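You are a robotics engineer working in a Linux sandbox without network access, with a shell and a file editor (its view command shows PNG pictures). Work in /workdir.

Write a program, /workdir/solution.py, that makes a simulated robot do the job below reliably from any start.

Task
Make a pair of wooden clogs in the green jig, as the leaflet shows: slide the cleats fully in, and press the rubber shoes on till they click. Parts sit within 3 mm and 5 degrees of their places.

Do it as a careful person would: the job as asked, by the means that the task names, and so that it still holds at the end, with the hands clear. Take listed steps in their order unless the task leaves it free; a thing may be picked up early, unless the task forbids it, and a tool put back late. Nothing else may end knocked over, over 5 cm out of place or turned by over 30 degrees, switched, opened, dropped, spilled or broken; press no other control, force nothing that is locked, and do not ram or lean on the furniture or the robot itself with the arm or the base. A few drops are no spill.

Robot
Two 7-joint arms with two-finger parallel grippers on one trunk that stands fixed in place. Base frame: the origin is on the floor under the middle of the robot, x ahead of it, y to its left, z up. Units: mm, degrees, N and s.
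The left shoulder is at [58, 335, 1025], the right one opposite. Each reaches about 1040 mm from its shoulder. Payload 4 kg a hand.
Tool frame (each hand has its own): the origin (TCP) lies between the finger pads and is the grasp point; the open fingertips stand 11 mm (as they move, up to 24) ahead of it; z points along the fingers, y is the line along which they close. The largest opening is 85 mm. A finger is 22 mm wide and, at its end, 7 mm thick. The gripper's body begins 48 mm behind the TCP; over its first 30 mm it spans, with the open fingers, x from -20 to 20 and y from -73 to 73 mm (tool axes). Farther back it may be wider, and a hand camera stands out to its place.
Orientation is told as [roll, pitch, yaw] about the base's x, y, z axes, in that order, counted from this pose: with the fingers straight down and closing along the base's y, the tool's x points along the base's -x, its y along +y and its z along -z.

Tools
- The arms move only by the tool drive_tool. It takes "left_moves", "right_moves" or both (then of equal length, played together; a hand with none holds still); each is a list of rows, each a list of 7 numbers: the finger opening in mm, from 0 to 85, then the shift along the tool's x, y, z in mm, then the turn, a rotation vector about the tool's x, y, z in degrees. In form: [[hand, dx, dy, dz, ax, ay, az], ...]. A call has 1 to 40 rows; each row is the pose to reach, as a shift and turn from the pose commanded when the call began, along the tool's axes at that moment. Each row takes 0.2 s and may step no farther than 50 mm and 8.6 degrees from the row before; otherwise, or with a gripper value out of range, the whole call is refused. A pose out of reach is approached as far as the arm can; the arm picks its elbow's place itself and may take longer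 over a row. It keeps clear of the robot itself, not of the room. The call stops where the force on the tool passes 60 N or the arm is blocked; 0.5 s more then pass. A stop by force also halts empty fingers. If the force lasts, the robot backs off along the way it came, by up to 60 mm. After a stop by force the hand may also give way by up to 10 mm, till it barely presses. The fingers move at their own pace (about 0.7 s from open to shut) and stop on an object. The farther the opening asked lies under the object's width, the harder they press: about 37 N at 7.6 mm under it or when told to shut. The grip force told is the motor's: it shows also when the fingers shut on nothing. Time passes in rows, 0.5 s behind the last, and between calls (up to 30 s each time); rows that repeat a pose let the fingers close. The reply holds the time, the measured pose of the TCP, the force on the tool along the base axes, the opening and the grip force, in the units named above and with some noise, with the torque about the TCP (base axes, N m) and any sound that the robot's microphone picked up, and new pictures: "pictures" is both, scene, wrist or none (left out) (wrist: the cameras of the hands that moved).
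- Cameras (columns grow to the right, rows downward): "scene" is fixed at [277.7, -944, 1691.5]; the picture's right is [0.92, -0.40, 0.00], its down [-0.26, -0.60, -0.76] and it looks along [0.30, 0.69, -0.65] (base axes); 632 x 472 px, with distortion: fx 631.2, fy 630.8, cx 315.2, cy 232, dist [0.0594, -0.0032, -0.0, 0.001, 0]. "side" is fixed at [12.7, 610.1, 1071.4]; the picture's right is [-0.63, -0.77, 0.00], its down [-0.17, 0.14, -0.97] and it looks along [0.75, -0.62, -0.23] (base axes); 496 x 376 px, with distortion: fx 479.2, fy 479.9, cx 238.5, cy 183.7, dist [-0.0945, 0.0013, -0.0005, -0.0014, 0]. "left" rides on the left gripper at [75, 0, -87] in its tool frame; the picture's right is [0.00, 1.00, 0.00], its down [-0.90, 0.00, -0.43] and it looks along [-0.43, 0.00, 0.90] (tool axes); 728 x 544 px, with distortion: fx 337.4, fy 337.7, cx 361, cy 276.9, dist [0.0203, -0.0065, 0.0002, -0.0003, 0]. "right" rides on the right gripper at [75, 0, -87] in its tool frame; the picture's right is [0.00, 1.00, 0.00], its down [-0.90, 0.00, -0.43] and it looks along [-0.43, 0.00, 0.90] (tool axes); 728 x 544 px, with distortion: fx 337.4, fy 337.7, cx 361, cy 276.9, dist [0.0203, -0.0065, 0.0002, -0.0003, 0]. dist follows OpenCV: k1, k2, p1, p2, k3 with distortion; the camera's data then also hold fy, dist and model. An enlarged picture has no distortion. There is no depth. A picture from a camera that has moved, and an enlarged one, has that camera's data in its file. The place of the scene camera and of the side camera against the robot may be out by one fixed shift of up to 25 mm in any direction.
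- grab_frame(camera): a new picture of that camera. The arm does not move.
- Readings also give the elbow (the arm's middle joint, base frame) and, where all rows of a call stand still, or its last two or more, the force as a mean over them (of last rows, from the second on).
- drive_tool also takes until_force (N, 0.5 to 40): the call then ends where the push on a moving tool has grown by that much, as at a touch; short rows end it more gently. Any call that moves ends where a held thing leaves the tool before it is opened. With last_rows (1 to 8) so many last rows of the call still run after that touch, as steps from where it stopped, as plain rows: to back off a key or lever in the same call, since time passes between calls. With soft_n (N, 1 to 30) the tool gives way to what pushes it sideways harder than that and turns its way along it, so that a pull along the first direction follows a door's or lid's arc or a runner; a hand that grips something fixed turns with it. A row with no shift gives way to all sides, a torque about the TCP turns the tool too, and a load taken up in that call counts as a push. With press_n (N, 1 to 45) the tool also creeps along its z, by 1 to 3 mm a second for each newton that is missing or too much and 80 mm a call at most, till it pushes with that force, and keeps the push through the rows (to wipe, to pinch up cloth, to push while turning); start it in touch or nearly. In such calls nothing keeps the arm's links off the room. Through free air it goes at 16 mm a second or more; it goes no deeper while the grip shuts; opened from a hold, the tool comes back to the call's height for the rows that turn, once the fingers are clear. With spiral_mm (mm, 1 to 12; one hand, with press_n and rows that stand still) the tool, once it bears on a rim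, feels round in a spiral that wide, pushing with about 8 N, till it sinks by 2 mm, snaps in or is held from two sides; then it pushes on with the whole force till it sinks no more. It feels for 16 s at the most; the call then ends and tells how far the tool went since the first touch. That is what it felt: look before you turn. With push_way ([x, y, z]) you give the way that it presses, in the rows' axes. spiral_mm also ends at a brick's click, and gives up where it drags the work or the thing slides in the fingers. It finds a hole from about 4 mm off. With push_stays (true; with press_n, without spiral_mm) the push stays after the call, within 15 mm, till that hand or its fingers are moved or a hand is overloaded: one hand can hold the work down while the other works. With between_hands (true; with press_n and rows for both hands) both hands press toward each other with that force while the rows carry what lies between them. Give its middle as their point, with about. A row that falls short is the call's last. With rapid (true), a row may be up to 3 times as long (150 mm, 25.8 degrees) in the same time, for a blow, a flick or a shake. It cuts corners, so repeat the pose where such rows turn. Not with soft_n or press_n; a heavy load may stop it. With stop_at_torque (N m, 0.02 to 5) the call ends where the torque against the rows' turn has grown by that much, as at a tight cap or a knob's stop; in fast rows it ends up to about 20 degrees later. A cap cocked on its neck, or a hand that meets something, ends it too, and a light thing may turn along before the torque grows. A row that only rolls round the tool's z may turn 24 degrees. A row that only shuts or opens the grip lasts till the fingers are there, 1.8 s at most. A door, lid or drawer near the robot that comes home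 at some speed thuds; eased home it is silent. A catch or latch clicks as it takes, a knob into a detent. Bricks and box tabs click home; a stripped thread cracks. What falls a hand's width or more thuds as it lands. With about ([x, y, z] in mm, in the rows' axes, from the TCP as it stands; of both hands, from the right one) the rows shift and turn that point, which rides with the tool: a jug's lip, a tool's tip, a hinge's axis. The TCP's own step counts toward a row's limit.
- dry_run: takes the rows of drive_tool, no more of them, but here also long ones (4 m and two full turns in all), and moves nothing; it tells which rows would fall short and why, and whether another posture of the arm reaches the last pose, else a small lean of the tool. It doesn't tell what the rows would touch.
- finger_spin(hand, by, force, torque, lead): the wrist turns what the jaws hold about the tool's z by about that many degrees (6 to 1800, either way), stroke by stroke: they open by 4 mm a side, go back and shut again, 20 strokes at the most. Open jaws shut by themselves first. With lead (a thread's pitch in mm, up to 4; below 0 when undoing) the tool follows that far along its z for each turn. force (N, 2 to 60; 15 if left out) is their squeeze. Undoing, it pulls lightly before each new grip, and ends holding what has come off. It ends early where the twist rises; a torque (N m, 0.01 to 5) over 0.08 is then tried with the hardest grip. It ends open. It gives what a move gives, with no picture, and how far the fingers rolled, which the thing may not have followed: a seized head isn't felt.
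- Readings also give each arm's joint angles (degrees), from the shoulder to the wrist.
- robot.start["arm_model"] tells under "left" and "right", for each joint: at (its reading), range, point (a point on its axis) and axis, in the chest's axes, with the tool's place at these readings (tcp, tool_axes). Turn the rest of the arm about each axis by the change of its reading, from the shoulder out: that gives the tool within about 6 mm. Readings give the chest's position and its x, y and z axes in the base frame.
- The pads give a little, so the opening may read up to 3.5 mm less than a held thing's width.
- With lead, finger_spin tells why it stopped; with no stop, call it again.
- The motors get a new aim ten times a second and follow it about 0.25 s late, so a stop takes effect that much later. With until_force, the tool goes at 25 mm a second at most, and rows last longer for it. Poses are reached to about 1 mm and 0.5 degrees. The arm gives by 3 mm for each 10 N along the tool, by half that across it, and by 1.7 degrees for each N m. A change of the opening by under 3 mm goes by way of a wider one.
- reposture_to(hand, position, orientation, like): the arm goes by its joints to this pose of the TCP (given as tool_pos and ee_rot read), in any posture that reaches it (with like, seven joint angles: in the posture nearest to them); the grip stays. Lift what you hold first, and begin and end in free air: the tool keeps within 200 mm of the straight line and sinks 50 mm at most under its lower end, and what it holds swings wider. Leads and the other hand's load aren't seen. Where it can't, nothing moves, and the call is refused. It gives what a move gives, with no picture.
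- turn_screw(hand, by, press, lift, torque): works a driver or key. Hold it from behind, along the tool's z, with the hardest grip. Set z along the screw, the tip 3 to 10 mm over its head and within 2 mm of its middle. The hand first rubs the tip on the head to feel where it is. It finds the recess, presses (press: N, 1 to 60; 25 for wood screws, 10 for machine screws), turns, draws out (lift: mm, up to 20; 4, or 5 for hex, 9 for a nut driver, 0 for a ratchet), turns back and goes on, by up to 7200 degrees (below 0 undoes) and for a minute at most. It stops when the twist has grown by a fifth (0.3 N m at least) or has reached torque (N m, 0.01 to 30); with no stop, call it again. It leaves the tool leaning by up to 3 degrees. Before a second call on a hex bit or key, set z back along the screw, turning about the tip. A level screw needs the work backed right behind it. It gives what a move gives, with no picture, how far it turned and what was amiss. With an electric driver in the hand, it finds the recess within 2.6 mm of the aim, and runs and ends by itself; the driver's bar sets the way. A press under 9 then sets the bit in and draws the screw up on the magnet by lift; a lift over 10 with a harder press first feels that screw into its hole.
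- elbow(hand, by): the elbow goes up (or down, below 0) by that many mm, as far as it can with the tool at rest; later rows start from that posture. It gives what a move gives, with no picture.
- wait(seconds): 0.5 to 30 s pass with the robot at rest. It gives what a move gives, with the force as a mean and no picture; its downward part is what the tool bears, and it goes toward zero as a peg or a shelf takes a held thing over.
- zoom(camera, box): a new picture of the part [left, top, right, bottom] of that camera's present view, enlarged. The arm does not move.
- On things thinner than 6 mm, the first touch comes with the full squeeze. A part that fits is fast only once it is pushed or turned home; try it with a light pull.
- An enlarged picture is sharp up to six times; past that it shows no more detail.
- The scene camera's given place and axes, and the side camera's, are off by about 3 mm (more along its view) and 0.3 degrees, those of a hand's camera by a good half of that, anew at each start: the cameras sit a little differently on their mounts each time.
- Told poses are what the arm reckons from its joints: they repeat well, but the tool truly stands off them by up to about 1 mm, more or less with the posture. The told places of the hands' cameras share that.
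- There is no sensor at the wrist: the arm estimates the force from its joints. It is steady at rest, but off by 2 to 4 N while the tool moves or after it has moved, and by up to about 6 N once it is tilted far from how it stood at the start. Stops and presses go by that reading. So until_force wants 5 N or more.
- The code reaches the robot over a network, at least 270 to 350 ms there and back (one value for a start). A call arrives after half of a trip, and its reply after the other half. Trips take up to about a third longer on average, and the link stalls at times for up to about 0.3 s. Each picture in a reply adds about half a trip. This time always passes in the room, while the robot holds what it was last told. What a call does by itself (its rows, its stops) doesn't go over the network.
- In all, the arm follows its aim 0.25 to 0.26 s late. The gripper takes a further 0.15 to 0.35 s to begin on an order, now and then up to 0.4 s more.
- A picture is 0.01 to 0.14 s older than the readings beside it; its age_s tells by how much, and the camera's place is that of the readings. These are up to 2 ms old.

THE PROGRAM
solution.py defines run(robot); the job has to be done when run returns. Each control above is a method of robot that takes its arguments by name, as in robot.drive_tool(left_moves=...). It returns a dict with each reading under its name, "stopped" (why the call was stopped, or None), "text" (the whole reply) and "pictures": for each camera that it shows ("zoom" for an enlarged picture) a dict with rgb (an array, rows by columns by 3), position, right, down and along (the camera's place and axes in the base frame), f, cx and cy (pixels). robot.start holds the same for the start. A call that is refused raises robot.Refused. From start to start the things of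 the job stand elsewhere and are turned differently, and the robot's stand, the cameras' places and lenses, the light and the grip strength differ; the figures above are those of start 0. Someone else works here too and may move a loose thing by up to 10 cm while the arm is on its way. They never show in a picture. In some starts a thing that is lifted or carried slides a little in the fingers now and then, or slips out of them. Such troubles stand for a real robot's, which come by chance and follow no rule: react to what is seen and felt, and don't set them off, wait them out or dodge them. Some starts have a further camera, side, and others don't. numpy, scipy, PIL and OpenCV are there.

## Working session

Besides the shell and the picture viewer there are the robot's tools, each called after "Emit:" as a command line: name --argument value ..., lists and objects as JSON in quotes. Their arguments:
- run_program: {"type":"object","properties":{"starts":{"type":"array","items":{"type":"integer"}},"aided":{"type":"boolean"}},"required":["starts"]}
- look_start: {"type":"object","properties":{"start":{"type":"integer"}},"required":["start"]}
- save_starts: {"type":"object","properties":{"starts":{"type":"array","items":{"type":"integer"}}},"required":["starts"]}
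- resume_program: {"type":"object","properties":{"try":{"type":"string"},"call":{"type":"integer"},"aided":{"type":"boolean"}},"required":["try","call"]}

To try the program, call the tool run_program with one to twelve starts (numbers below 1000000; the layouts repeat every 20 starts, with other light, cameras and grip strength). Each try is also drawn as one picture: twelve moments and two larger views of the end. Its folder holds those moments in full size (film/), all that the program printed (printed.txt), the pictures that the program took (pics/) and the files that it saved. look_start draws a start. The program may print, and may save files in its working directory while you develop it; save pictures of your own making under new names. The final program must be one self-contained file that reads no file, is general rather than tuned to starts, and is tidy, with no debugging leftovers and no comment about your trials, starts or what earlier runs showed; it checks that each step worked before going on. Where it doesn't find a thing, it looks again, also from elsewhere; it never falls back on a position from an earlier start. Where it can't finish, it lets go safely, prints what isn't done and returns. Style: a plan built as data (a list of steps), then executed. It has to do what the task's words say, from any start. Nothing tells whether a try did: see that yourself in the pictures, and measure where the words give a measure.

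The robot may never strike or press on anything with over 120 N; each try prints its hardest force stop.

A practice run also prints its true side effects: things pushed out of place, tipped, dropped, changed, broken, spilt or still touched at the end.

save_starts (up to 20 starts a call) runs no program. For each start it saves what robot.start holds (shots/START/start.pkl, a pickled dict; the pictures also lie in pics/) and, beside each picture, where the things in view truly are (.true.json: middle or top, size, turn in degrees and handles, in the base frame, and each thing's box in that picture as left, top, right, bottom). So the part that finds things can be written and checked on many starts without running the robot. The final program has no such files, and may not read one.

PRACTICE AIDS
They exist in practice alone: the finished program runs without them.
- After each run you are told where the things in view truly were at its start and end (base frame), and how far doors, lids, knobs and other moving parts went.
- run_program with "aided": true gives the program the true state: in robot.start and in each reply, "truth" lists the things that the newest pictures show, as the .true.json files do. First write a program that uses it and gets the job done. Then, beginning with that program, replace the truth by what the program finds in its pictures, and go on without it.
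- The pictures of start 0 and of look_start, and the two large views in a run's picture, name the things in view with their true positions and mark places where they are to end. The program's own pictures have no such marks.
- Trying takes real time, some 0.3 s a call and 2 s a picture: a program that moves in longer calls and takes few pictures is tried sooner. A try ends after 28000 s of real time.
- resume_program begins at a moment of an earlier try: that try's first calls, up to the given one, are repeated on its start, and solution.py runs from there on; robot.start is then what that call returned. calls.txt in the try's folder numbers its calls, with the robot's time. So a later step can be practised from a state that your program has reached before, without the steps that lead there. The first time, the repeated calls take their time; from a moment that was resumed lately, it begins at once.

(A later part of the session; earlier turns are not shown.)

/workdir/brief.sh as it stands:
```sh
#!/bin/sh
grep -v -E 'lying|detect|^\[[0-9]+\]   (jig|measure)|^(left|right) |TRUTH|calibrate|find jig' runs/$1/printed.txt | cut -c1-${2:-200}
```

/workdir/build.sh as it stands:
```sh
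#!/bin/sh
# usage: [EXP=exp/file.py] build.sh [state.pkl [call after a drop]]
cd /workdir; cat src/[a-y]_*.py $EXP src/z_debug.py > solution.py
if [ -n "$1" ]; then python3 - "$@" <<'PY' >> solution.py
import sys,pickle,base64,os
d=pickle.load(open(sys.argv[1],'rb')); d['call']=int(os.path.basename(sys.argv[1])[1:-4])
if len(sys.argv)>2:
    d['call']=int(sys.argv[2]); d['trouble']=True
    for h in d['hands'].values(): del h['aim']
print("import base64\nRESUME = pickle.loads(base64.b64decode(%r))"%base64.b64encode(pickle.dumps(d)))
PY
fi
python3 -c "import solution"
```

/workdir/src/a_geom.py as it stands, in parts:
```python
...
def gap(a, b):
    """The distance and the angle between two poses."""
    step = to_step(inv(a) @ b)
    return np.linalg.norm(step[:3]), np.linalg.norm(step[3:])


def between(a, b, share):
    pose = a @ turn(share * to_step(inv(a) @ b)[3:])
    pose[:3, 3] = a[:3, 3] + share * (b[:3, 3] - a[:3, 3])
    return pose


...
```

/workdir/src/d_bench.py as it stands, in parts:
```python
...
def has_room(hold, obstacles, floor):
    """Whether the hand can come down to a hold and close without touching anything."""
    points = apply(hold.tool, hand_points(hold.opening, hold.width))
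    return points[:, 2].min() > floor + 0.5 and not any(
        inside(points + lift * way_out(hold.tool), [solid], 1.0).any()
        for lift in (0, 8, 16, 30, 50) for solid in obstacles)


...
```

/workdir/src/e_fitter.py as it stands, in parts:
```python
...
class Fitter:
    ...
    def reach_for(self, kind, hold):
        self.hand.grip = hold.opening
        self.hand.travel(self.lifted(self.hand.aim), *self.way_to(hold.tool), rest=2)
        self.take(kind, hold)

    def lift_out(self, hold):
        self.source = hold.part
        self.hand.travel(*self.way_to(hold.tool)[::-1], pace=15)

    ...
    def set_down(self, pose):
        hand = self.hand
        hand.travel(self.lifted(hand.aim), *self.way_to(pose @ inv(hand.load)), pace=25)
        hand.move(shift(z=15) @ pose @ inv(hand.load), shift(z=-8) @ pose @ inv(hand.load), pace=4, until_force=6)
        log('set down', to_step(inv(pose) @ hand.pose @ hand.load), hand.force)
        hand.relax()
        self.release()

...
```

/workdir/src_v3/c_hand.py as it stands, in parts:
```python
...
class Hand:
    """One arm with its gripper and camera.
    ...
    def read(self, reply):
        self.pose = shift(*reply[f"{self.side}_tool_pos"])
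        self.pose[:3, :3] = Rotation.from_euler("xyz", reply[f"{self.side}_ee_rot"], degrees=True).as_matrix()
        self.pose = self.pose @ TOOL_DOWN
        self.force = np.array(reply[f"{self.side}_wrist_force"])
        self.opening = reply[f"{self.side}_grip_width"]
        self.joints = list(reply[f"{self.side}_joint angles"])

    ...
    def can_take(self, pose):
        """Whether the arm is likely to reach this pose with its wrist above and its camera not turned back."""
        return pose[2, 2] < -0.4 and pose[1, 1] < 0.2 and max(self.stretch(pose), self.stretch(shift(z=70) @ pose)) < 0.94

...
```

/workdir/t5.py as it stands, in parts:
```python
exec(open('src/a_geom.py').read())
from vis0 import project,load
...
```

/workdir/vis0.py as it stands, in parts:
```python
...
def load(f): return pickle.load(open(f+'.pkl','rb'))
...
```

Emit:
resume_program --try "019_start110" --call 24 --aided true

```text
start 110: the program ran to its end; ended at 1028 s after 288 calls; force stops 0; side effects: none; picture: runs/021_start110/film.png
truly, at the start (base frame, mm): clog sole middle [724.0, 337.0, 757.0], turned -85.0 degrees; dovetailed cleat middle [638.0, 222.0, 765.0], turned -85.0 degrees; dovetailed cleat middle [700.0, 227.0, 765.0], turned -85.0 degrees; clog sole middle [702.0, -398.0, 757.0], turned -86.0 degrees; dovetailed cleat middle [599.0, -297.0, 765.0], turned -86.0 degrees; dovetailed cleat middle [662.0, -292.0, 765.0], turned -86.0 degrees; rubber shoe middle [763.0, 232.0, 755.0], turned -85.0 degrees; rubber shoe middle [826.0, 237.0, 755.0], turned -85.0 degrees; rubber shoe middle [725.0, -288.0, 755.0], turned -86.0 degrees; rubber shoe middle [787.0, -283.0, 755.0], turned -86.0 degrees; parts board middle [728.0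, 279.0, 744.0], turned -85.0 degrees
truly, at the end (base frame, mm): clog sole middle [724.0, 337.0, 757.0], turned -85.0 degrees; dovetailed cleat middle [638.0, 222.0, 765.0], turned -85.0 degrees; dovetailed cleat middle [700.0, 227.0, 765.0], turned -85.0 degrees; clog sole middle [710.0, -195.0, 753.0], turned -98.0 degrees; dovetailed cleat middle [599.0, -297.0, 765.0], turned -86.0 degrees; dovetailed cleat middle [662.0, -292.0, 765.0], turned -86.0 degrees; rubber shoe middle [763.0, 232.0, 755.0], turned -85.0 degrees; rubber shoe middle [826.0, 237.0, 755.0], turned -85.0 degrees; rubber shoe middle [725.0, -288.0, 755.0], turned -86.0 degrees; rubber shoe middle [788.0, -283.0, 755.0], turned -86.0 degrees; parts board middle [698.0, -340.0, 744.0], turned -86.0 degrees; parts board middle [728.0, 279.0, 744.0], turned -85.0 degrees; clog jig middle [707.0, -20.0, 763.0], turned -90.0 degrees
6 -0.86] 0.39 73 -9 False False
[291]   lying [856.73 -57.55 820.41] top [ 0.58 -0.18 -0.79] 0.52 62 0 False False
[291]   lying [ 892.57 -241.    756.43] top [ 0.8  -0.01  0.6 ] 0.67 113 45 False True
[291]   lying [ 697.55 -188.32  783.22] top [ 0.62  0.31 -0.72] 0.28 111 -39 True True
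[293] TRUTH [('sole', [724.0, 337.0, 757.0], -85.0, 0), ('cleat', [638.0, 222.0, 765.0], -85.0, 0), ('cleat', [700.0, 227.0, 765.0], -85.0, 0), ('sole', [709.0, -195.0, 753.0], -97.0, 6), ('cleat', [599.0, -297.0, 765.0], -86.0, 0), ('cleat', [662.0, -292.0, 765.0], -86.0, 0), ('shoe', [763.0, 232.0, 755.0], -85.0, 0), ('shoe', [826.0, 237.0, 755.0], -85.0, 0), ('shoe', [725.0, -288.0, 755.0], -86.0, 0), ('shoe', [788.0, -283.0, 755.0], -86.0, 0)]
[297]   lying [ 708.51 -195.51  753.26] top [-0.01  0.11  0.99] 0.99 654 648 False True
[297]   lying [ 737.17 -202.03  785.26] top [-0.6  -0.38 -0.7 ] 0.11 99 -75 True True
[299] repo time_s: 977.4 | left_tool_pos: [582.2, 270.1, 992.7] | left_ee_rot: [0.1, 24.9, -179.9] | left_wrist_force: [0.3, 0.2, 0.1] | left_moment: [0.13, 0.06, -0.15] | left_grip_width: 85.1 | left_finger_for 977.4
[299] reposture [-37.2, 26.4, -56.8, 101.6, 40.3, 44.1, -36.6] (np.float64(0.441418891903883), np.float64(0.29379755476006203))
[299] retrieve [ 708.6  -196.37  745.31   -1.49    9.31  172.32] 6 0 floor 739.9
[299] set right 12 holds
[300] plan pick z [ 0.02 -0.   -1.  ] y [-0.99  0.13 -0.02] width 80.2 85.0 put z [ 0.01 -0.11 -0.99] top [0. 0. 1.] [ 702.  -398.   748.4]
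[303] take 80.1 80.2 [-0.72 -0.74 -1.13  0.42 -0.2  -0.06] lean 1
[305] NOTE ['right hand out of reach, approached as far as the arm can: row 18 (row 18: joint 7 at its end (1 is at the shoulder); short by 5.0 mm and 4.0 degrees)']
right sole: the right hand could not get where it was sent
[305] TROUBLE the right hand could not get where it was sent
Giving up: the right hand could not get where it was sent
[307] set down [-0.77 -0.03  0.11 -0.09 -0.02 -0.35] [ 1.6 -1.5  1.3]
[312] repo time_s: 1027.4 | left_tool_pos: [582.2, 270.2, 992.7] | left_ee_rot: [0.1, 24.9, -179.9] | left_wrist_force: [0.1, 0.4, 0.1] | left_moment: [0.04, 0.1, -0.12] | left_grip_width: 85.1 | left_finger_for 1027.4
[312] reposture [-37.1, 25.8, -56.0, 102.0, 39.4, 43.2, -36.3] (np.float64(0.46018134878734934), np.float64(0.23691184390280112))
Not done: right sole, left sole, left near cleat, left far cleat, right near cleat, right far cleat, right near shoe, right far shoe, left near shoe, left far shoe
```

```bash
cd /workdir && ./brief.sh 021_start110 | head -40; sed -n 8,22p runs/021_start110/trace.txt | cut -c1-260; python3 -c "
import pickle
d=pickle.load(open('runs/019_start110/s014.pkl','rb'))
for s in ('left','right'): print(d['start']['arm_model'][s]['range'])"
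```

```text
[24] ===== right sole
[24] TROUBLE resumed
[37] retrieve [ 704.44 -193.71  744.75   -1.23    9.53  175.47] 6 0 floor 739.7
[37] set right 11 holds
[38] plan pick z [ 0.02 -0.   -1.  ] y [-1.    0.07 -0.02] width 80.2 85.0 put z [ 0.01 -0.11 -0.99] top [0. 0. 1.] [ 702.  -398.   748.4]
[41] take 80.1 80.2 [-0.11 -0.13 -0.3  -0.03 -0.   -0.21] lean 1
[43] NOTE ['right hand out of reach, approached as far as the arm can: row 19 (row 19: joint 7 at its end (1 is at the shoulder); short by 12.0 mm and 10.0 degrees)']
[43] TROUBLE the right hand could not get where it was sent
[45] set down [-0.39  0.36  0.16 -0.1   0.08  0.1 ] [ 0.2 -0.4  2.1]
[62] repo time_s: 177.1 | left_tool_pos: [582.2, 270.1, 992.7] | left_ee_rot: [0.1, 24.9, -179.9] | left_wrist_force: [-0.4, 1.0, 0.3] | left_moment: [-0.05, -0.06, -0.14] | left_grip_width: 85.1 | le
[62] reposture [-37.3, 26.4, -56.8, 101.6, 40.0, 44.0, -36.6] (np.float64(0.24654043566511233), np.float64(0.20767014444042795))
[62] retrieve [ 704.58 -193.62  744.99   -1.18    9.7   175.34] 6 0 floor 739.9
[62] set right 12 holds
[63] plan pick z [ 0.02 -0.   -1.  ] y [-1.    0.08 -0.02] width 80.2 85.0 put z [ 0.01 -0.11 -0.99] top [0. 0. 1.] [ 702.  -398.   748.4]
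[66] take 80.1 80.2 [ 0.53  0.37  0.13 -0.01 -0.1  -0.14] lean 1
[68] NOTE ['right hand out of reach, approached as far as the arm can: row 19 (row 19: joint 7 at its end (1 is at the shoulder); short by 11.0 mm and 10.0 degrees)']
[68] TROUBLE the right hand could not get where it was sent
[70] set down [0.36 0.24 0.87 0.1  0.02 0.24] [-1.1 -0.3  0.3]
[87] repo time_s: 264.4 | left_tool_pos: [582.2, 270.2, 992.7] | left_ee_rot: [0.1, 24.9, -179.9] | left_wrist_force: [0.6, -0.5, 1.2] | left_moment: [0.34, 0.04, -0.08] | left_grip_width: 85.1 | left
[87] reposture [-36.9, 26.3, -56.5, 101.5, 40.1, 44.1, -36.7] (np.float64(0.23468595699497116), np.float64(0.22360677504513002))
[87] retrieve [ 703.1  -194.12  745.17   -1.27    9.75  175.37] 6 0 floor 740.0
[87] set right 12 holds
[88] plan pick z [ 0.02 -0.   -1.  ] y [-1.    0.07 -0.02] width 80.2 85.0 put z [ 0.01 -0.11 -0.99] top [0. 0. 1.] [ 702.  -398.   748.4]
[91] take 80.1 80.2 [-0.64 -0.56 -0.67  0.13 -0.1  -0.1 ] lean 1
[93] NOTE ['right hand out of reach, approached as far as the arm can: row 19 (row 19: joint 7 at its end (1 is at the shoulder); short by 11.0 mm and 9.0 degrees)']
[93] TROUBLE the right hand could not get where it was sent
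[95] set down [-0.61  0.11  0.4  -0.29  0.   -0.31] [-1.2 -1.   1.9]
[112] repo time_s: 352.1 | left_tool_pos: [582.2, 270.2, 992.7] | left_ee_rot: [0.1, 24.9, -179.9] | left_wrist_force: [0.2, 0.3, 0.5] | left_moment: [0.12, -0.01, -0.3] | left_grip_width: 85.1 | left
[112] reposture [-37.4, 26.4, -57.0, 101.6, 40.4, 44.0, -36.9] (np.float64(0.34038423199658474), np.float64(0.1414213472624316))
[112] retrieve [ 703.56 -194.19  745.1    -1.16    9.36  175.07] 6 0 floor 740.2
[112] set right 12 holds
[113] plan pick z [ 0.02 -0.   -1.  ] y [-1.    0.08 -0.02] width 80.2 85.0 put z [ 0.01 -0.11 -0.99] top [0. 0. 1.] [ 702.  -398.   748.4]
[116] take 80.1 80.2 [-0.67  0.41 -0.96  0.1  -0.   -0.13] lean 1
[118] NOTE ['right hand out of reach, approached as far as the arm can: row 19 (row 19: joint 7 at its end (1 is at the shoulder); short by 12.0 mm and 10.0 degrees)']
[118] TROUBLE the right hand could not get where it was sent
[120] set down [ 0.72  0.21  0.2  -0.29 -0.12 -0.16] [-0.4 -0.3  1.2]
[137] repo time_s: 439.4 | left_tool_pos: [582.2, 270.1, 992.7] | left_ee_rot: [0.1, 24.9, -179.9] | left_wrist_force: [-0.1, -0.2, 1.2] | left_moment: [0.22, 0.16, -0.18] | left_grip_width: 85.1 | le
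[137] reposture [-36.9, 26.4, -56.5, 101.4, 40.3, 44.3, -37.0] (np.float64(0.3088577492581373), np.float64(0.3268660000084301))
[137] retrieve [ 702.61 -194.76  744.97   -1.18    9.56  174.79] 6 0 floor 739.9
[137] set right 12 holds
39 102.5 right 20 [703.2, -196.7, 814.2] [-1.0, 0.0, 86.0] F [-0.2, -1.1, -0.5] M [-0.01, -0.06, 0.1] 85.1 0.1 [21.3, 60.0, 25.1, 53.9, -23.0, 69.2, -94.0] []
40 105.9 right 13 [703.9, -196.8, 769.5] [-1.0, 0.0, 86.0] F [-0.7, -0.4, 0.2] M [0.0, 0.0, 0.03] 85.1 0.1 [21.2, 63.2, 24.3, 55.6, -23.8, 64.4, -93.3] []
41 108.0 right 1 [703.9, -196.7, 769.9] [-1.0, 0.0, 86.0] F [-0.9, -0.5, 0.5] M [-0.01, -0.09, -0.03] 80.1 22.4 [21.2, 63.2, 24.3, 55.6, -23.8, 64.4, -93.3] []
42 110.7 right 9 [703.0, -196.5, 864.2] [-1.1, 0.0, 86.0] F [-1.7, -2.1, -1.2] M [0.26, -0.11, 0.01] 80.1 22.6 [21.1, 57.0, 25.5, 50.7, -21.8, 75.0, -95.1] []
43 115.9 right 31 [701.2, -326.0, 863.5] [-2.9, -5.1, -28.2] F [-0.4, -0.8, -0.5] M [0.22, 0.04, 0.06] 80.1 22.3 [29.6, 80.0, 102.7, 60.7, -84.7, 100.5, -175.1] ['right hand out of reach, approached as far as the arm can: row 19 (row 19: joint 7 at its end (1 
44 121.3 right 23 [702.8, -196.0, 814.8] [-1.1, -0.1, 85.4] F [0.0, -0.9, 0.5] M [0.24, 0.07, 0.15] 80.1 22.6 [36.4, 82.2, 96.9, 55.3, -87.8, 99.0, -75.0] []
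45 125.4 right 17 [704.1, -197.1, 770.1] [-1.1, -0.1, 85.9] F [0.2, -0.4, 2.1] M [0.07, 0.22, 0.08] 80.1 22.6 [36.7, 85.7, 95.0, 56.7, -89.5, 95.5, -73.9] ["stopped in row 16 (right hand): the force on the tool changed by as much as was asked; the commanded po
46 126.7 right 2 [704.2, -197.0, 770.1] [-1.1, -0.1, 85.9] F [0.4, -0.5, 1.6] M [0.09, 0.2, 0.05] 80.1 23.0 [36.7, 85.7, 95.0, 56.7, -89.5, 95.5, -73.9] []
47 128.1 right 1 [704.2, -197.0, 770.1] [-1.1, -0.1, 85.9] F [0.5, -0.6, 1.5] M [0.12, 0.17, 0.03] 85.1 0.1 [36.7, 85.7, 95.0, 56.7, -89.5, 95.5, -73.9] []
48 129.8 right 4 [703.8, -197.4, 815.3] [-1.1, -0.1, 85.9] F [-0.7, -1.2, 0.1] M [0.19, 0.05, -0.03] 85.1 0.0 [36.1, 82.1, 96.7, 55.0, -87.7, 98.9, -74.6] []
49 134.6 right 19 [659.0, -327.9, 1009.5] [-25.3, 9.2, 175.6] F [-0.1, 0.2, 1.0] M [-0.12, 0.01, 0.01] 85.1 0.1 [17.9, 51.2, 73.2, 68.3, -73.5, 100.9, 39.9] []
51 137.9 right 10 [509.7, -211.4, 957.3] [-0.2, 45.2, 179.8] F [-1.0, 0.7, 1.0] M [-0.11, -0.14, -0.13] 85.1 0.1 [87.4, 53.3, 105.0, 136.5, -98.8, 49.2, 71.3] []
53 141.2 right 9 [611.6, -100.0, 997.2] [26.3, 18.1, -171.3] F [-0.9, -1.7, -0.7] M [0.19, -0.21, 0.19] 85.1 0.1 [70.3, 68.8, 101.5, 68.7, -51.3, 85.1, 10.1] []
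55 155.6 right 12 [705.0, -255.5, 888.6] [-25.2, 0.1, -179.9] F [0.4, -1.5, 0.9] M [0.02, 0.23, 0.02] 85.1 0.0 [16.5, 66.2, 66.7, 53.3, -79.0, 100.0, 29.8] []
57 159.2 right 11 [598.7, -192.7, 859.2] [0.2, 44.8, 179.9] F [-0.9, 1.2, -0.5] M [-0.15, -0.25, -0.14] 85.1 0.0 [72.2, 68.5, 85.1, 126.5, -119.7, 51.1, 73.0] []
[[-175.0, 175.0], [-126.0, 126.0], [-175.0, 175.0], [2.0, 145.0], [-175.0, 175.0], [-117.0, 117.0], [-175.0, 175.0]]
[[-175.0, 175.0], [-126.0, 126.0], [-175.0, 175.0], [2.0, 145.0], [-175.0, 175.0], [-117.0, 117.0], [-175.0, 175.0]]
```

```bash
cd /workdir && cat > sub.py <<'E'
def sub(f,a,b,n=1):
    f={'a':'src/a_geom.py','b':'src/b_vision.py','c':'src/c_hand.py','d':'src/d_bench.py','e':'src/e_fitter.py','z':'src/z_debug.py'}.get(f,f)
    s=open(f).read(); assert s.count(a)>=1,(f,a)
    if n==1: assert s.count(a)==1,(f,a,s.count(a))
    open(f,'w').write(s.replace(a,b))
E
python3 - <<'E'
from sub import sub
sub('e','''            fitting = (hold for hold in holds if hand.can_take(goal @ hold.grip)
''','''            fitting = (hold for hold in holds
                       if all(hand.can_take(between(hold.tool, goal @ hold.grip, share)) for share in (1, 0.5))
''')
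sub('e','''                 if hand.can_take(hold.tool) and has_room(hold, own + obstacles, floor)]
''','''                 if hand.can_take(hold.tool) and has_room(hold, own + obstacles, floor)]
        holds.sort(key=lambda hold: sum(max(gap(hold.tool, tool)) < 10 for tool in self.tried))
''')
sub('e','''                self.reach_for(kind, hold)
                self.lift_out(hold)
                self.set_down(goal)
''','''                self.tried.append(hold.tool)
                self.reach_for(kind, hold)
                self.lift_out(hold)
                self.set_down(goal)
''')
sub('e','''    source is where the held part came from, spare the spot that the sole has left free on the board,
    span the width that the fingers last closed for, snag what they last ran into, and posture the
    arm's joint angles when it was first parked.
    """

    def __init__(self, robot, side, bench):
        self.hand, self.bench = Hand(robot, side), bench
        self.source, self.spare, self.span, self.snag, self.posture = None, None, 0.0, [], None
''','''    """

    def __init__(self, robot, side, bench):
        self.hand, self.bench = Hand(robot, side), bench
        self.posture = None  # the arm's joint angles when it was first parked
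        self.spare = None    # the spot that the sole has left free on the board
        self.source = None   # where the held part came from
        self.span = 0.0      # the width that the fingers last closed for
        self.snag = []       # the solids of what the fingers last ran into
        self.tried = []      # the tool's poses in the holds that were used to set parts right
''')
sub('e','''    """Fits the parts of one clog with one hand.

    """
''','''    """Fits the parts of one clog with one hand."""
''')
E
./build.sh /tmp/st/s014.pkl 24
```

```text
(no output)
```

Emit:
resume_program --try "019_start110" --call 24 --aided true

```text
start 110: the program ran to its end; ended at 672 s after 284 calls; force stops 0; side effects: none; picture: runs/022_start110/film.png
truly, at the start (base frame, mm): clog sole middle [724.0, 337.0, 757.0], turned -85.0 degrees; dovetailed cleat middle [638.0, 222.0, 765.0], turned -85.0 degrees; dovetailed cleat middle [700.0, 227.0, 765.0], turned -85.0 degrees; clog sole middle [702.0, -398.0, 757.0], turned -86.0 degrees; dovetailed cleat middle [599.0, -297.0, 765.0], turned -86.0 degrees; dovetailed cleat middle [662.0, -292.0, 765.0], turned -86.0 degrees; rubber shoe middle [763.0, 232.0, 755.0], turned -85.0 degrees; rubber shoe middle [826.0, 237.0, 755.0], turned -85.0 degrees; rubber shoe middle [725.0, -288.0, 755.0], turned -86.0 degrees; rubber shoe middle [787.0, -283.0, 755.0], turned -86.0 degrees; parts board middle [728.0, 279.0, 744.0], turned -85.0 degrees
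truly, at the end (base frame, mm): clog sole middle [707.0, 27.0, 772.0], turned -90.0 degrees; dovetailed cleat middle [753.0, 27.0, 790.0], turned -90.0 degrees; dovetailed cleat middle [661.0, 27.0, 790.0], turned -90.0 degrees; clog sole middle [707.0, -67.0, 772.0], turned 90.0 degrees; dovetailed cleat middle [753.0, -67.0, 790.0], turned -90.0 degrees; dovetailed cleat middle [661.0, -67.0, 790.0], turned -90.0 degrees; rubber shoe middle [661.0, 27.0, 805.0], turned -90.0 degrees; rubber shoe middle [753.0, 27.0, 805.0], turned -90.0 degrees; rubber shoe middle [753.0, -67.0, 805.0], turned -90.0 degrees; rubber shoe middle [661.0, -67.0, 805.0], turned -90.0 degrees; parts board middle [697.0, -340.0, 744.0], turned -86.0 degrees; parts board middle [728.0, 279.0, 744.0], turned -85.0 degrees; clog jig middle [707.0, -20.0, 763.0], turned -90.0 degrees
, 747.9, 4.6, 0.73, 104, False), (824.5, 250.8, 747.2, 4.5, 0.64, 104, False)]
[276] detect shoe [(825.5, 236.8, 747.7, 4.5, 0.94, 141, True), (826.5, 224.0, 747.6, 4.5, 0.6, 141, False)]
[278] take 0.0 76.0 [ 3.81  1.54 -7.55 -0.1   0.4  -0.  ] lean 18
left far shoe: the fingers missed the shoe
[278] TROUBLE the fingers missed the shoe
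[286]   jig [707.12 -19.7  738.34   0.08  -0.11  -0.01] 0.98 337
[286]   lying [866.61  21.98 784.42] top [ 0.88 -0.02  0.48] 0.59 273 13 False True
[286]   lying [700.9   12.54 797.16] top [-0.08  0.08 -0.99] 0.43 61 3 False True
[286]   lying [863.91  32.33 791.29] top [ 0.89 -0.02  0.45] 0.54 120 8 False True
[286]   lying [752.34  27.06 789.19] top [ 0.03 -0.01 -1.  ] 0.91 284 238 True True
[286]   lying [776.01 310.29 755.17] top [ 0.02  0.   -1.  ] 0.95 453 425 False True
[286]   lying [776.01 310.29 755.17] top [ 0.02  0.   -1.  ] 0.95 453 425 True True
[286]   lying [660.71  27.29 803.66] top [-0.03  0.    1.  ] 0.99 294 288 True True
[286]   lying [752.26 -44.74 803.72] top [-0.03 -0.01  1.  ] 0.67 340 170 True True
[286]   lying [776.01 310.3  755.17] top [ 0.02  0.   -1.  ] 0.95 453 425 True True
[288] TRUTH [('sole', [707.0, 27.0, 772.0], -90.0, 0), ('cleat', [753.0, 27.0, 790.0], -90.0, 0), ('cleat', [661.0, 27.0, 790.0], -90.0, 0), ('sole', [707.0, -67.0, 772.0], 90.0, 0), ('cleat', [753.0, -67.0, 790.0], -90.0, 0), ('cleat', [661.0, -67.0, 790.0], -90.0, 0), ('shoe', [661.0, 27.0, 805.0], -90.0, 0), ('shoe', [776.0, 310.0, 755.0], -79.0, 0), ('shoe', [753.0, -67.0, 805.0], -90.0, 0), ('shoe', [661.0, -67.0, 805.0], -90.0, 0)]
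[292]   lying [775.66 310.01 755.14] top [-0.03 -0.01  1.  ] 0.94 374 340 False True
[292]   lying [775.66 310.01 755.14] top [-0.03 -0.01  1.  ] 0.94 374 342 True True
[294] retrieve [ 775.85  310.08  748.64   -0.     -0.   -169.15] 0 1 floor 747.3
[297] take 75.6 76.0 [-0.09  0.27  0.1   0.02  0.    0.23] lean 18
[300]   in hand [-0.17  0.07 -1.31  0.04  0.    0.09] 0.91 141
[300]   jig [706.23 -20.32 738.04   0.1    0.09  -0.09] 0.8 202
[300]   measure cleat [45.8  47.11 34.76 -0.01  0.    0.07] 0.93 180
[301] ready [ 0.37 -0.19 11.01] [-1.   0.5  0.9]
[302] press [ 0.18 -0.15  0.31] [-2.  -0.2  3.9] False
[303] NOTE ['heard: snap']
[303] press [-0.07  0.05 -0.86] [-1.9  1.1  9.9] True
[307]   jig [706.43 -20.32 738.69   0.11   0.01  -0.12] 0.93 201
[307]   measure shoe [46.38 47.1  57.77 -0.07 -2.55  0.21] 0.94 141
[307] ACCEPT? [ 0.58 -0.02 -1.2   2.56] 1.4
Both clogs are finished.
```

```bash
cd /workdir && ./brief.sh 022_start110 | head -30; ./build.sh
```

```text
[24] ===== right sole
[24] TROUBLE resumed
[37] retrieve [ 704.6  -193.88  744.65   -1.07    9.45  175.41] 6 0 floor 739.8
[37] set right 12 holds
[38] plan pick z [ 0.02 -0.   -1.  ] y [ 1.   -0.07  0.02] width 80.2 85.0 put z [ 0.01 -0.11 -0.99] top [0. 0. 1.] [ 702.  -398.   748.4]
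[41] take 80.1 80.2 [ 0.23  0.53 -0.19 -0.07  0.2   0.01] lean 1
[44] set down [-0.34 -0.03  0.61  0.03  0.3   0.07] [ 1.2 -0.3  0.4]
[61] repo time_s: 179.9 | left_tool_pos: [582.2, 270.2, 992.7] | left_ee_rot: [0.1, 24.9, -179.9] | left_wrist_force: [-0.1, 0.8, 1.2] | left_moment: [0.1, 0.07, -0.18] | left_grip_width: 85.1 | left_
[61] reposture [-37.2, 26.2, -56.2, 101.6, 39.4, 43.8, -35.7] (np.float64(0.5731332517628911), np.float64(0.3959919960387315))
[62] retrieve [ 702.34 -398.06  748.5    -0.     -0.   -175.89] 0 1 floor 747.1
[65] take 56.0 55.6 [ 0.83  0.33 -0.4  -0.18  0.2   0.3 ] lean 15
[68]   in hand [-0.76  0.03 -0.69  0.12  0.02  0.3 ] 0.95 191
[70] push -0.5 [ 0.61  0.03 13.68] [ 0.7 -1.7 -0.3]
[71] down [ 1.16 -0.01  4.71] [-1.7  0.4  1.4]
[74] down [ 0.41 -0.    4.81] [-0.1  0.2 -1. ]
[77] down [ 6.01 -0.1   5.  ] [-1.4 -0.4 -0.2]
[78] TROUBLE the sole rests on a stop
[80]   in hand [-0.16  0.04 -1.44 -0.05 -0.01 -0.05] 0.61 191
[80]   turned? [ 0.32 -0.05  0.02 -0.08 -1.92 -0.15] 0.93 192
[83] push -0.5 [ 0.83 -0.8  13.57] [ 0.2 -0.1  1.2]
[84] down [ 1.14 -0.39  5.09] [-0.9 -0.8  1.4]
[87] down [ 1.1  -0.65  4.91] [ 0.5 -0.8  0.3]
[90] down [ 6.12 -0.45  5.03] [-0.4 -0.6  2.1]
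[91] TROUBLE the sole rests on a stop
[93]   in hand [-0.09 -0.04 -0.42 -0.07 -0.02 -0.16] 0.65 193
[93]   turned? [ 0.19 -0.01  0.26 -0.16 -1.03 -0.07] 0.92 193
[96] push -0.5 [-0.37 -0.06 13.93] [ 0.4 -1.4  0. ]
[97] down [ 0.32 -0.41  0.73] [ 1.9 -0.5  4.3]
[101] ACCEPT? [ 0.64 -0.38  0.81  0.14] 1.4
[102] ===== left sole
```

Emit:
run_program --starts '[112,113,114,115,116,117,118,119,120,121,122,123]'

```text
start 112: the program ran to its end; ended at 50 s after 17 calls; force stops 0; side effects: none; picture: runs/023_start112/film.png
truly, at the start (base frame, mm): clog sole middle [686.0, 299.0, 757.0], turned -90.0 degrees; dovetailed cleat middle [592.0, 190.0, 765.0], turned -90.0 degrees; dovetailed cleat middle [655.0, 191.0, 765.0], turned -90.0 degrees; clog sole middle [733.0, -362.0, 757.0], turned -78.0 degrees; dovetailed cleat middle [618.0, -276.0, 765.0], turned -78.0 degrees; dovetailed cleat middle [680.0, -263.0, 765.0], turned -78.0 degrees; rubber shoe middle [718.0, 191.0, 755.0], turned -90.0 degrees; rubber shoe middle [781.0, 192.0, 755.0], turned -90.0 degrees; rubber shoe middle [742.0, -250.0, 755.0], turned -78.0 degrees; rubber shoe middle [803.0, -238.0, 755.0], turned -78.0 degrees; parts board middle [687.0, 241.0, 744.0], turned -90.0 degrees; parts board middle [721.0, -306.0, 744.0], turned -78.0 degrees; clog jig middle [707.0, -20.0, 763.0], turned -90.0 degrees
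truly, at the end (base frame, mm): clog sole middle [686.0, 299.0, 757.0], turned -90.0 degrees; dovetailed cleat middle [592.0, 190.0, 765.0], turned -90.0 degrees; dovetailed cleat middle [655.0, 191.0, 765.0], turned -90.0 degrees; clog sole middle [733.0, -362.0, 757.0], turned -78.0 degrees; dovetailed cleat middle [618.0, -276.0, 765.0], turned -78.0 degrees; dovetailed cleat middle [680.0, -263.0, 765.0], turned -78.0 degrees; rubber shoe middle [718.0, 191.0, 755.0], turned -90.0 degrees; rubber shoe middle [781.0, 192.0, 755.0], turned -90.0 degrees; rubber shoe middle [742.0, -250.0, 755.0], turned -78.0 degrees; rubber shoe middle [803.0, -238.0, 755.0], turned -78.0 degrees; clog jig middle [707.0, -20.0, 763.0], turned -90.0 degrees; parts board middle [721.0, -306.0, 744.0], turned -78.0 degrees; parts board middle [687.0, 241.0, 744.0], turned -90.0 degrees
[8] calibrate 1.0 [ 74.2   -0.53 -87.35]
[9] find jig [1075.83 -270.79   67.34   -0.01    0.01  -88.71] 0.32 490
[13] find jig [793.06 -80.61 638.98   0.03  -0.01  -4.76] 0.21 382
[13] find jig [ 1550.32   228.06 -1052.32     0.       0.02     0.12] 0.27 506
[15] find jig [ 923.49 -337.62   50.17   -0.01   -0.    -89.67] 0.32 491
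[15] find jig [1312.73 -479.14 -990.25   -0.01   -0.05    5.12] 0.3 490
[17] find jig [989.58  74.7  321.75   0.02   0.02   0.04] 0.21 490
[17] find jig [816.87 153.88 346.55   0.01   0.    -3.35] 0.16 490
[17] find jig [819.79 119.5  358.87   0.02   0.02 -88.08] 0.21 490
[17] find jig [1047.08  -41.96  116.42    0.05    0.02  -89.1 ] 0.31 491
[17] find jig [1056.61  -20.05   83.91    0.01    0.02   -3.6 ] 0.23 506
Giving up: the jig is not in sight
Not done: right sole, left sole, left near cleat, left far cleat, right near cleat, right far cleat, right near shoe, right far shoe, left near shoe, left far shoe

start 113: the program ran to its end; ended at 431 s after 214 calls; force stops 0; side effects: none; picture: runs/023_start113/film.png
truly, at the start (base frame, mm): clog sole middle [676.0, 316.0, 757.0], turned -85.0 degrees; dovetailed cleat middle [590.0, 200.0, 765.0], turned -85.0 degrees; dovetailed cleat middle [653.0, 205.0, 765.0], turned -85.0 degrees; clog sole middle [666.0, -357.0, 757.0], turned -98.0 degrees; dovetailed cleat middle [588.0, -236.0, 765.0], turned -98.0 degrees; dovetailed cleat middle [650.0, -246.0, 765.0], turned -98.0 degrees; rubber shoe middle [716.0, 210.0, 755.0], turned -85.0 degrees; rubber shoe middle [779.0, 215.0, 755.0], turned -85.0 degrees; rubber shoe middle [713.0, -255.0, 755.0], turned -98.0 degrees; rubber shoe middle [775.0, -264.0, 755.0], turned -98.0 degrees; parts board middle [675.0, -300.0, 744.0], turned -98.0 degrees; clog jig middle [707.0, -20.0, 763.0], turned -90.0 degrees; parts board middle [681.0, 258.0, 744.0], turned -85.0 degrees
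truly, at the end (base frame, mm): clog sole middle [708.0, 27.0, 772.0], turned -90.0 degrees; dovetailed cleat middle [662.0, 27.0, 790.0], turned -90.0 degrees; dovetailed cleat middle [754.0, 27.0, 790.0], turned -90.0 degrees; clog sole middle [707.0, -67.0, 772.0], turned -90.0 degrees; dovetailed cleat middle [661.0, -67.0, 790.0], turned -90.0 degrees; dovetailed cleat middle [753.0, -67.0, 790.0], turned -90.0 degrees; rubber shoe middle [662.0, 27.0, 805.0], turned -90.0 degrees; rubber shoe middle [754.0, 27.0, 805.0], turned -90.0 degrees; rubber shoe middle [661.0, -67.0, 805.0], turned -90.0 degrees; rubber shoe middle [753.0, -67.0, 805.0], turned -90.0 degrees; parts board middle [675.0, -300.0, 744.0], turned -98.0 degrees; parts board middle [681.0, 258.0, 744.0], turned -85.0 degrees; clog jig middle [707.0, -20.0, 763.0], turned -90.0 degrees
1
[176] ACCEPT? [-0.37 -0.03 -1.34  1.33] 1.4
[177] ===== left near shoe
[178] detect shoe [(778.6, 216.3, 748.6, 4.8, 0.91, 146, True), (715.5, 211.7, 750.2, 4.7, 1.0, 146, True), (779.9, 202.8, 748.2, 4.6, 0.68, 146, False), (716.8, 198.1, 749.6, 4.8, 0.62, 146, False), (715.2, 217.9, 749.4, 4.8, 0.61, 146, False)]
[180] detect shoe [(716.0, 210.5, 748.6, 4.6, 1.0, 104, True), (778.5, 215.7, 750.1, 4.9, 0.99, 104, True), (717.4, 196.9, 750.3, 4.6, 0.69, 104, False), (779.5, 202.3, 752.8, 4.6, 0.65, 104, False), (777.9, 221.8, 752.4, 4.7, 0.67, 104, False), (779.9, 196.8, 752.9, 4.5, 0.73, 104, False)]
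[182] detect shoe [(715.3, 210.6, 747.4, 4.7, 1.0, 141, True), (778.3, 215.8, 747.8, 4.7, 0.89, 104, True), (716.6, 198.0, 748.1, 4.6, 0.67, 141, False), (778.4, 204.5, 752.6, 4.7, 0.68, 104, False)]
[184] take 75.5 76.0 [ 0.61 -0.15  0.17 -0.17  0.   -0.12] lean 15
[186]   in hand [ 0.05  0.11 -0.13  0.08  0.    0.  ] 0.83 141
[186]   jig [706.92 -19.73 737.98   0.05  -0.01   0.13] 0.87 166
[186]   measure cleat [-45.47  47.2   34.95  -0.     0.     0.17] 0.93 180
[190] ready [-0.01  0.02 10.57] [-0.9 -0.7 -0.3]
[191] press [ 0.42  0.11 -0.13] [-1.7 -0.3  3.7] False
[192] NOTE ['heard: snap']
[192] press [-0.12  0.21 -1.01] [-0.7  0.4 11.4] True
[196]   jig [707.07 -19.82 738.23  -0.02  -0.05   0.14] 0.85 306
[196]   measure shoe [-45.63  47.84  57.86  -0.05  -0.84   0.1 ] 0.98 141
[196] ACCEPT? [-0.16  0.64 -1.3   0.84] 1.4
[197] ===== left far shoe
[198] detect shoe [(778.7, 216.0, 748.3, 4.8, 0.87, 146, True), (780.2, 202.7, 747.3, 4.8, 0.65, 146, False), (777.4, 232.3, 748.0, 5.0, 0.61, 146, False), (780.7, 195.9, 747.3, 4.4, 0.59, 146, False)]
[200] detect shoe [(778.6, 215.8, 748.0, 4.7, 1.0, 104, True), (779.6, 201.6, 746.8, 4.7, 0.59, 104, False)]
[202] detect shoe [(778.2, 215.4, 746.1, 4.6, 0.91, 141, True)]
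[204] take 75.5 76.0 [ 0.32  0.42 -0.79  0.    0.1  -0.01] lean 18
[206]   in hand [ 0.17  0.06  1.05 -0.01  0.   -0.01] 0.82 141
[206]   jig [706.73 -20.69 737.24  -0.05   0.02   0.16] 0.73 204
[206]   measure cleat [46.52 47.44 35.09 -0.    0.    0.12] 0.94 180
[207] ready [-0.03 -0.4  10.55] [-0.4 -0.6  0.9]
[208] press [ 0.7  -0.29  0.46] [-2.1  0.4  2.4] False
[209] NOTE ['heard: snap']
[209] press [-0.06  0.25 -0.52] [-0.9 -0.3  9.7] True
[213]   jig [707.03 -20.18 738.01   0.06  -0.01   0.09] 0.92 206
[213]   measure shoe [46.24 47.17 58.    0.03 -0.87 -0.01] 1.0 141
[213] ACCEPT? [-0.28 -0.27 -1.29  0.88] 1.4
Both clogs are finished.

start 114: the program ran to its end; ended at 467 s after 231 calls; force stops 0; side effects: none; picture: runs/023_start114/film.png
truly, at the start (base frame, mm): clog sole middle [669.0, 320.0, 757.0], turned -94.0 degrees; dovetailed cleat middle [567.0, 219.0, 765.0], turned -94.0 degrees; dovetailed cleat middle [629.0, 214.0, 765.0], turned -94.0 degrees; clog sole middle [713.0, -409.0, 757.0], turned -94.0 degrees; dovetailed cleat middle [626.0, -295.0, 765.0], turned -94.0 degrees; dovetailed cleat middle [688.0, -299.0, 765.0], turned -94.0 degrees; rubber shoe middle [692.0, 210.0, 755.0], turned -94.0 degrees; rubber shoe middle [755.0, 206.0, 755.0], turned -94.0 degrees; rubber shoe middle [751.0, -304.0, 755.0], turned -94.0 degrees; rubber shoe middle [814.0, -308.0, 755.0], turned -94.0 degrees; parts board middle [665.0, 262.0, 744.0], turned -94.0 degrees; clog jig middle [707.0, -20.0, 763.0], turned -90.0 degrees
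truly, at the end (base frame, mm): clog sole middle [708.0, 27.0, 772.0], turned -90.0 degrees; dovetailed cleat middle [662.0, 27.0, 790.0], turned -90.0 degrees; dovetailed cleat middle [754.0, 27.0, 790.0], turned -90.0 degrees; clog sole middle [708.0, -67.0, 772.0], turned -90.0 degrees; dovetailed cleat middle [662.0, -67.0, 790.0], turned -90.0 degrees; dovetailed cleat middle [754.0, -67.0, 790.0], turned -90.0 degrees; rubber shoe middle [662.0, 27.0, 805.0], turned -90.0 degrees; rubber shoe middle [754.0, 27.0, 805.0], turned -90.0 degrees; rubber shoe middle [754.0, -67.0, 805.0], turned -90.0 degrees; rubber shoe middle [662.0, -67.0, 805.0], turned -90.0 degrees; parts board middle [665.0, 262.0, 744.0], turned -94.0 degrees; parts board middle [717.0, -351.0, 744.0], turned -94.0 degrees; clog jig middle [707.0, -20.0, 763.0], turned -90.0 degrees; clog leaflet middle [939.0, 45.0, 873.0], turned -89.0 degrees
74   0.    -1.56  -0.27] 1.0 141
[196] ACCEPT? [-0.23 -0.11 -1.26  1.56] 1.4
[197] ===== left near shoe
[198] detect shoe [(754.6, 206.1, 747.5, -4.0, 0.89, 146, True), (691.6, 210.8, 748.7, -3.9, 0.93, 146, True), (690.9, 197.9, 747.8, -3.9, 0.7, 146, False), (753.8, 189.1, 746.7, -3.6, 0.64, 146, False)]
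[200] detect shoe [(691.5, 210.5, 748.3, -4.1, 1.0, 104, True), (754.3, 206.1, 749.9, -4.0, 0.86, 104, True), (753.1, 193.4, 751.7, -4.2, 0.68, 104, False), (690.6, 197.0, 748.4, -4.1, 0.64, 104, False), (752.7, 186.7, 750.7, -4.0, 0.64, 104, False)]
[202] detect shoe [(691.2, 210.2, 747.5, -4.0, 1.0, 141, True), (754.3, 205.8, 747.9, -3.9, 0.81, 104, True), (690.1, 197.4, 746.7, -3.9, 0.63, 141, False), (752.8, 194.8, 752.0, -3.9, 0.69, 104, False)]
[204] take 75.5 76.0 [-0.1  -0.12 -0.81 -0.04 -0.    0.15] lean 15
[206]   in hand [ 0.09  0.03 -0.2   0.01  0.    0.01] 0.81 141
[206]   jig [706.15 -20.04 738.4    0.16   0.06  -0.03] 0.91 171
[206]   measure cleat [-45.06  47.14  35.01  -0.     0.01   0.02] 0.85 180
[207] ready [ 0.01  0.21 11.3 ] [-0.2  1.4  1.4]
[208] press [ 0.16 -0.26 -0.49] [-2.7  1.7  5.6] False
[209] NOTE ['heard: snap']
[209] press [-0.63  0.1  -1.76] [ 0.   0.5 11.6] True
[213]   jig [706.33 -19.91 738.33   0.04   0.06  -0.01] 0.83 307
[213]   measure shoe [-45.44  47.42  57.71  -0.01  -1.01  -0.04] 1.0 141
[213] ACCEPT? [-0.38  0.28 -1.5   1.01] 1.4
[214] ===== left far shoe
[215] detect shoe [(753.7, 206.7, 747.8, -4.0, 0.9, 146, True), (753.0, 194.1, 747.2, -4.2, 0.62, 146, False), (752.7, 188.7, 747.1, -3.9, 0.65, 146, False)]
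[217] detect shoe [(754.2, 206.0, 748.1, -3.9, 1.0, 104, True), (753.0, 192.1, 746.4, -3.8, 0.69, 104, False), (752.6, 186.4, 746.2, -3.8, 0.6, 104, False)]
[219] detect shoe [(754.3, 205.9, 747.6, -3.9, 0.94, 141, True), (753.3, 193.3, 747.0, -3.8, 0.61, 141, False)]
[221] take 75.5 76.0 [ 0.52 -0.24 -0.62  0.24  0.1  -0.12] lean 18
[223]   in hand [ 0.42  0.01  0.07 -0.05  0.01 -0.14] 0.85 141
[223]   jig [706.25 -19.85 738.35   0.09   0.1    0.02] 0.85 207
[223]   measure cleat [46.84 47.01 34.87  0.   -0.    0.47] 0.97 180
[224] ready [ 0.05  0.22 11.31] [2.1 0.8 1. ]
[225] press [ 0.3  -0.    0.11] [-2.6  1.1  4.8] False
[226] NOTE ['heard: snap']
[226] press [-0.22 -0.1  -1.06] [-0.2  2.2  7.9] True
[230]   jig [706.36 -19.89 738.7    0.06   0.07  -0.06] 0.95 196
[230]   measure shoe [46.35 47.38 57.84  0.12 -1.24  0.5 ] 1.0 141
[230] ACCEPT? [-0.49  0.37 -1.24  1.25] 1.4
Both clogs are finished.

start 115: the program ran to its end; ended at 430 s after 214 calls; force stops 0; side effects: none; picture: runs/023_start115/film.png
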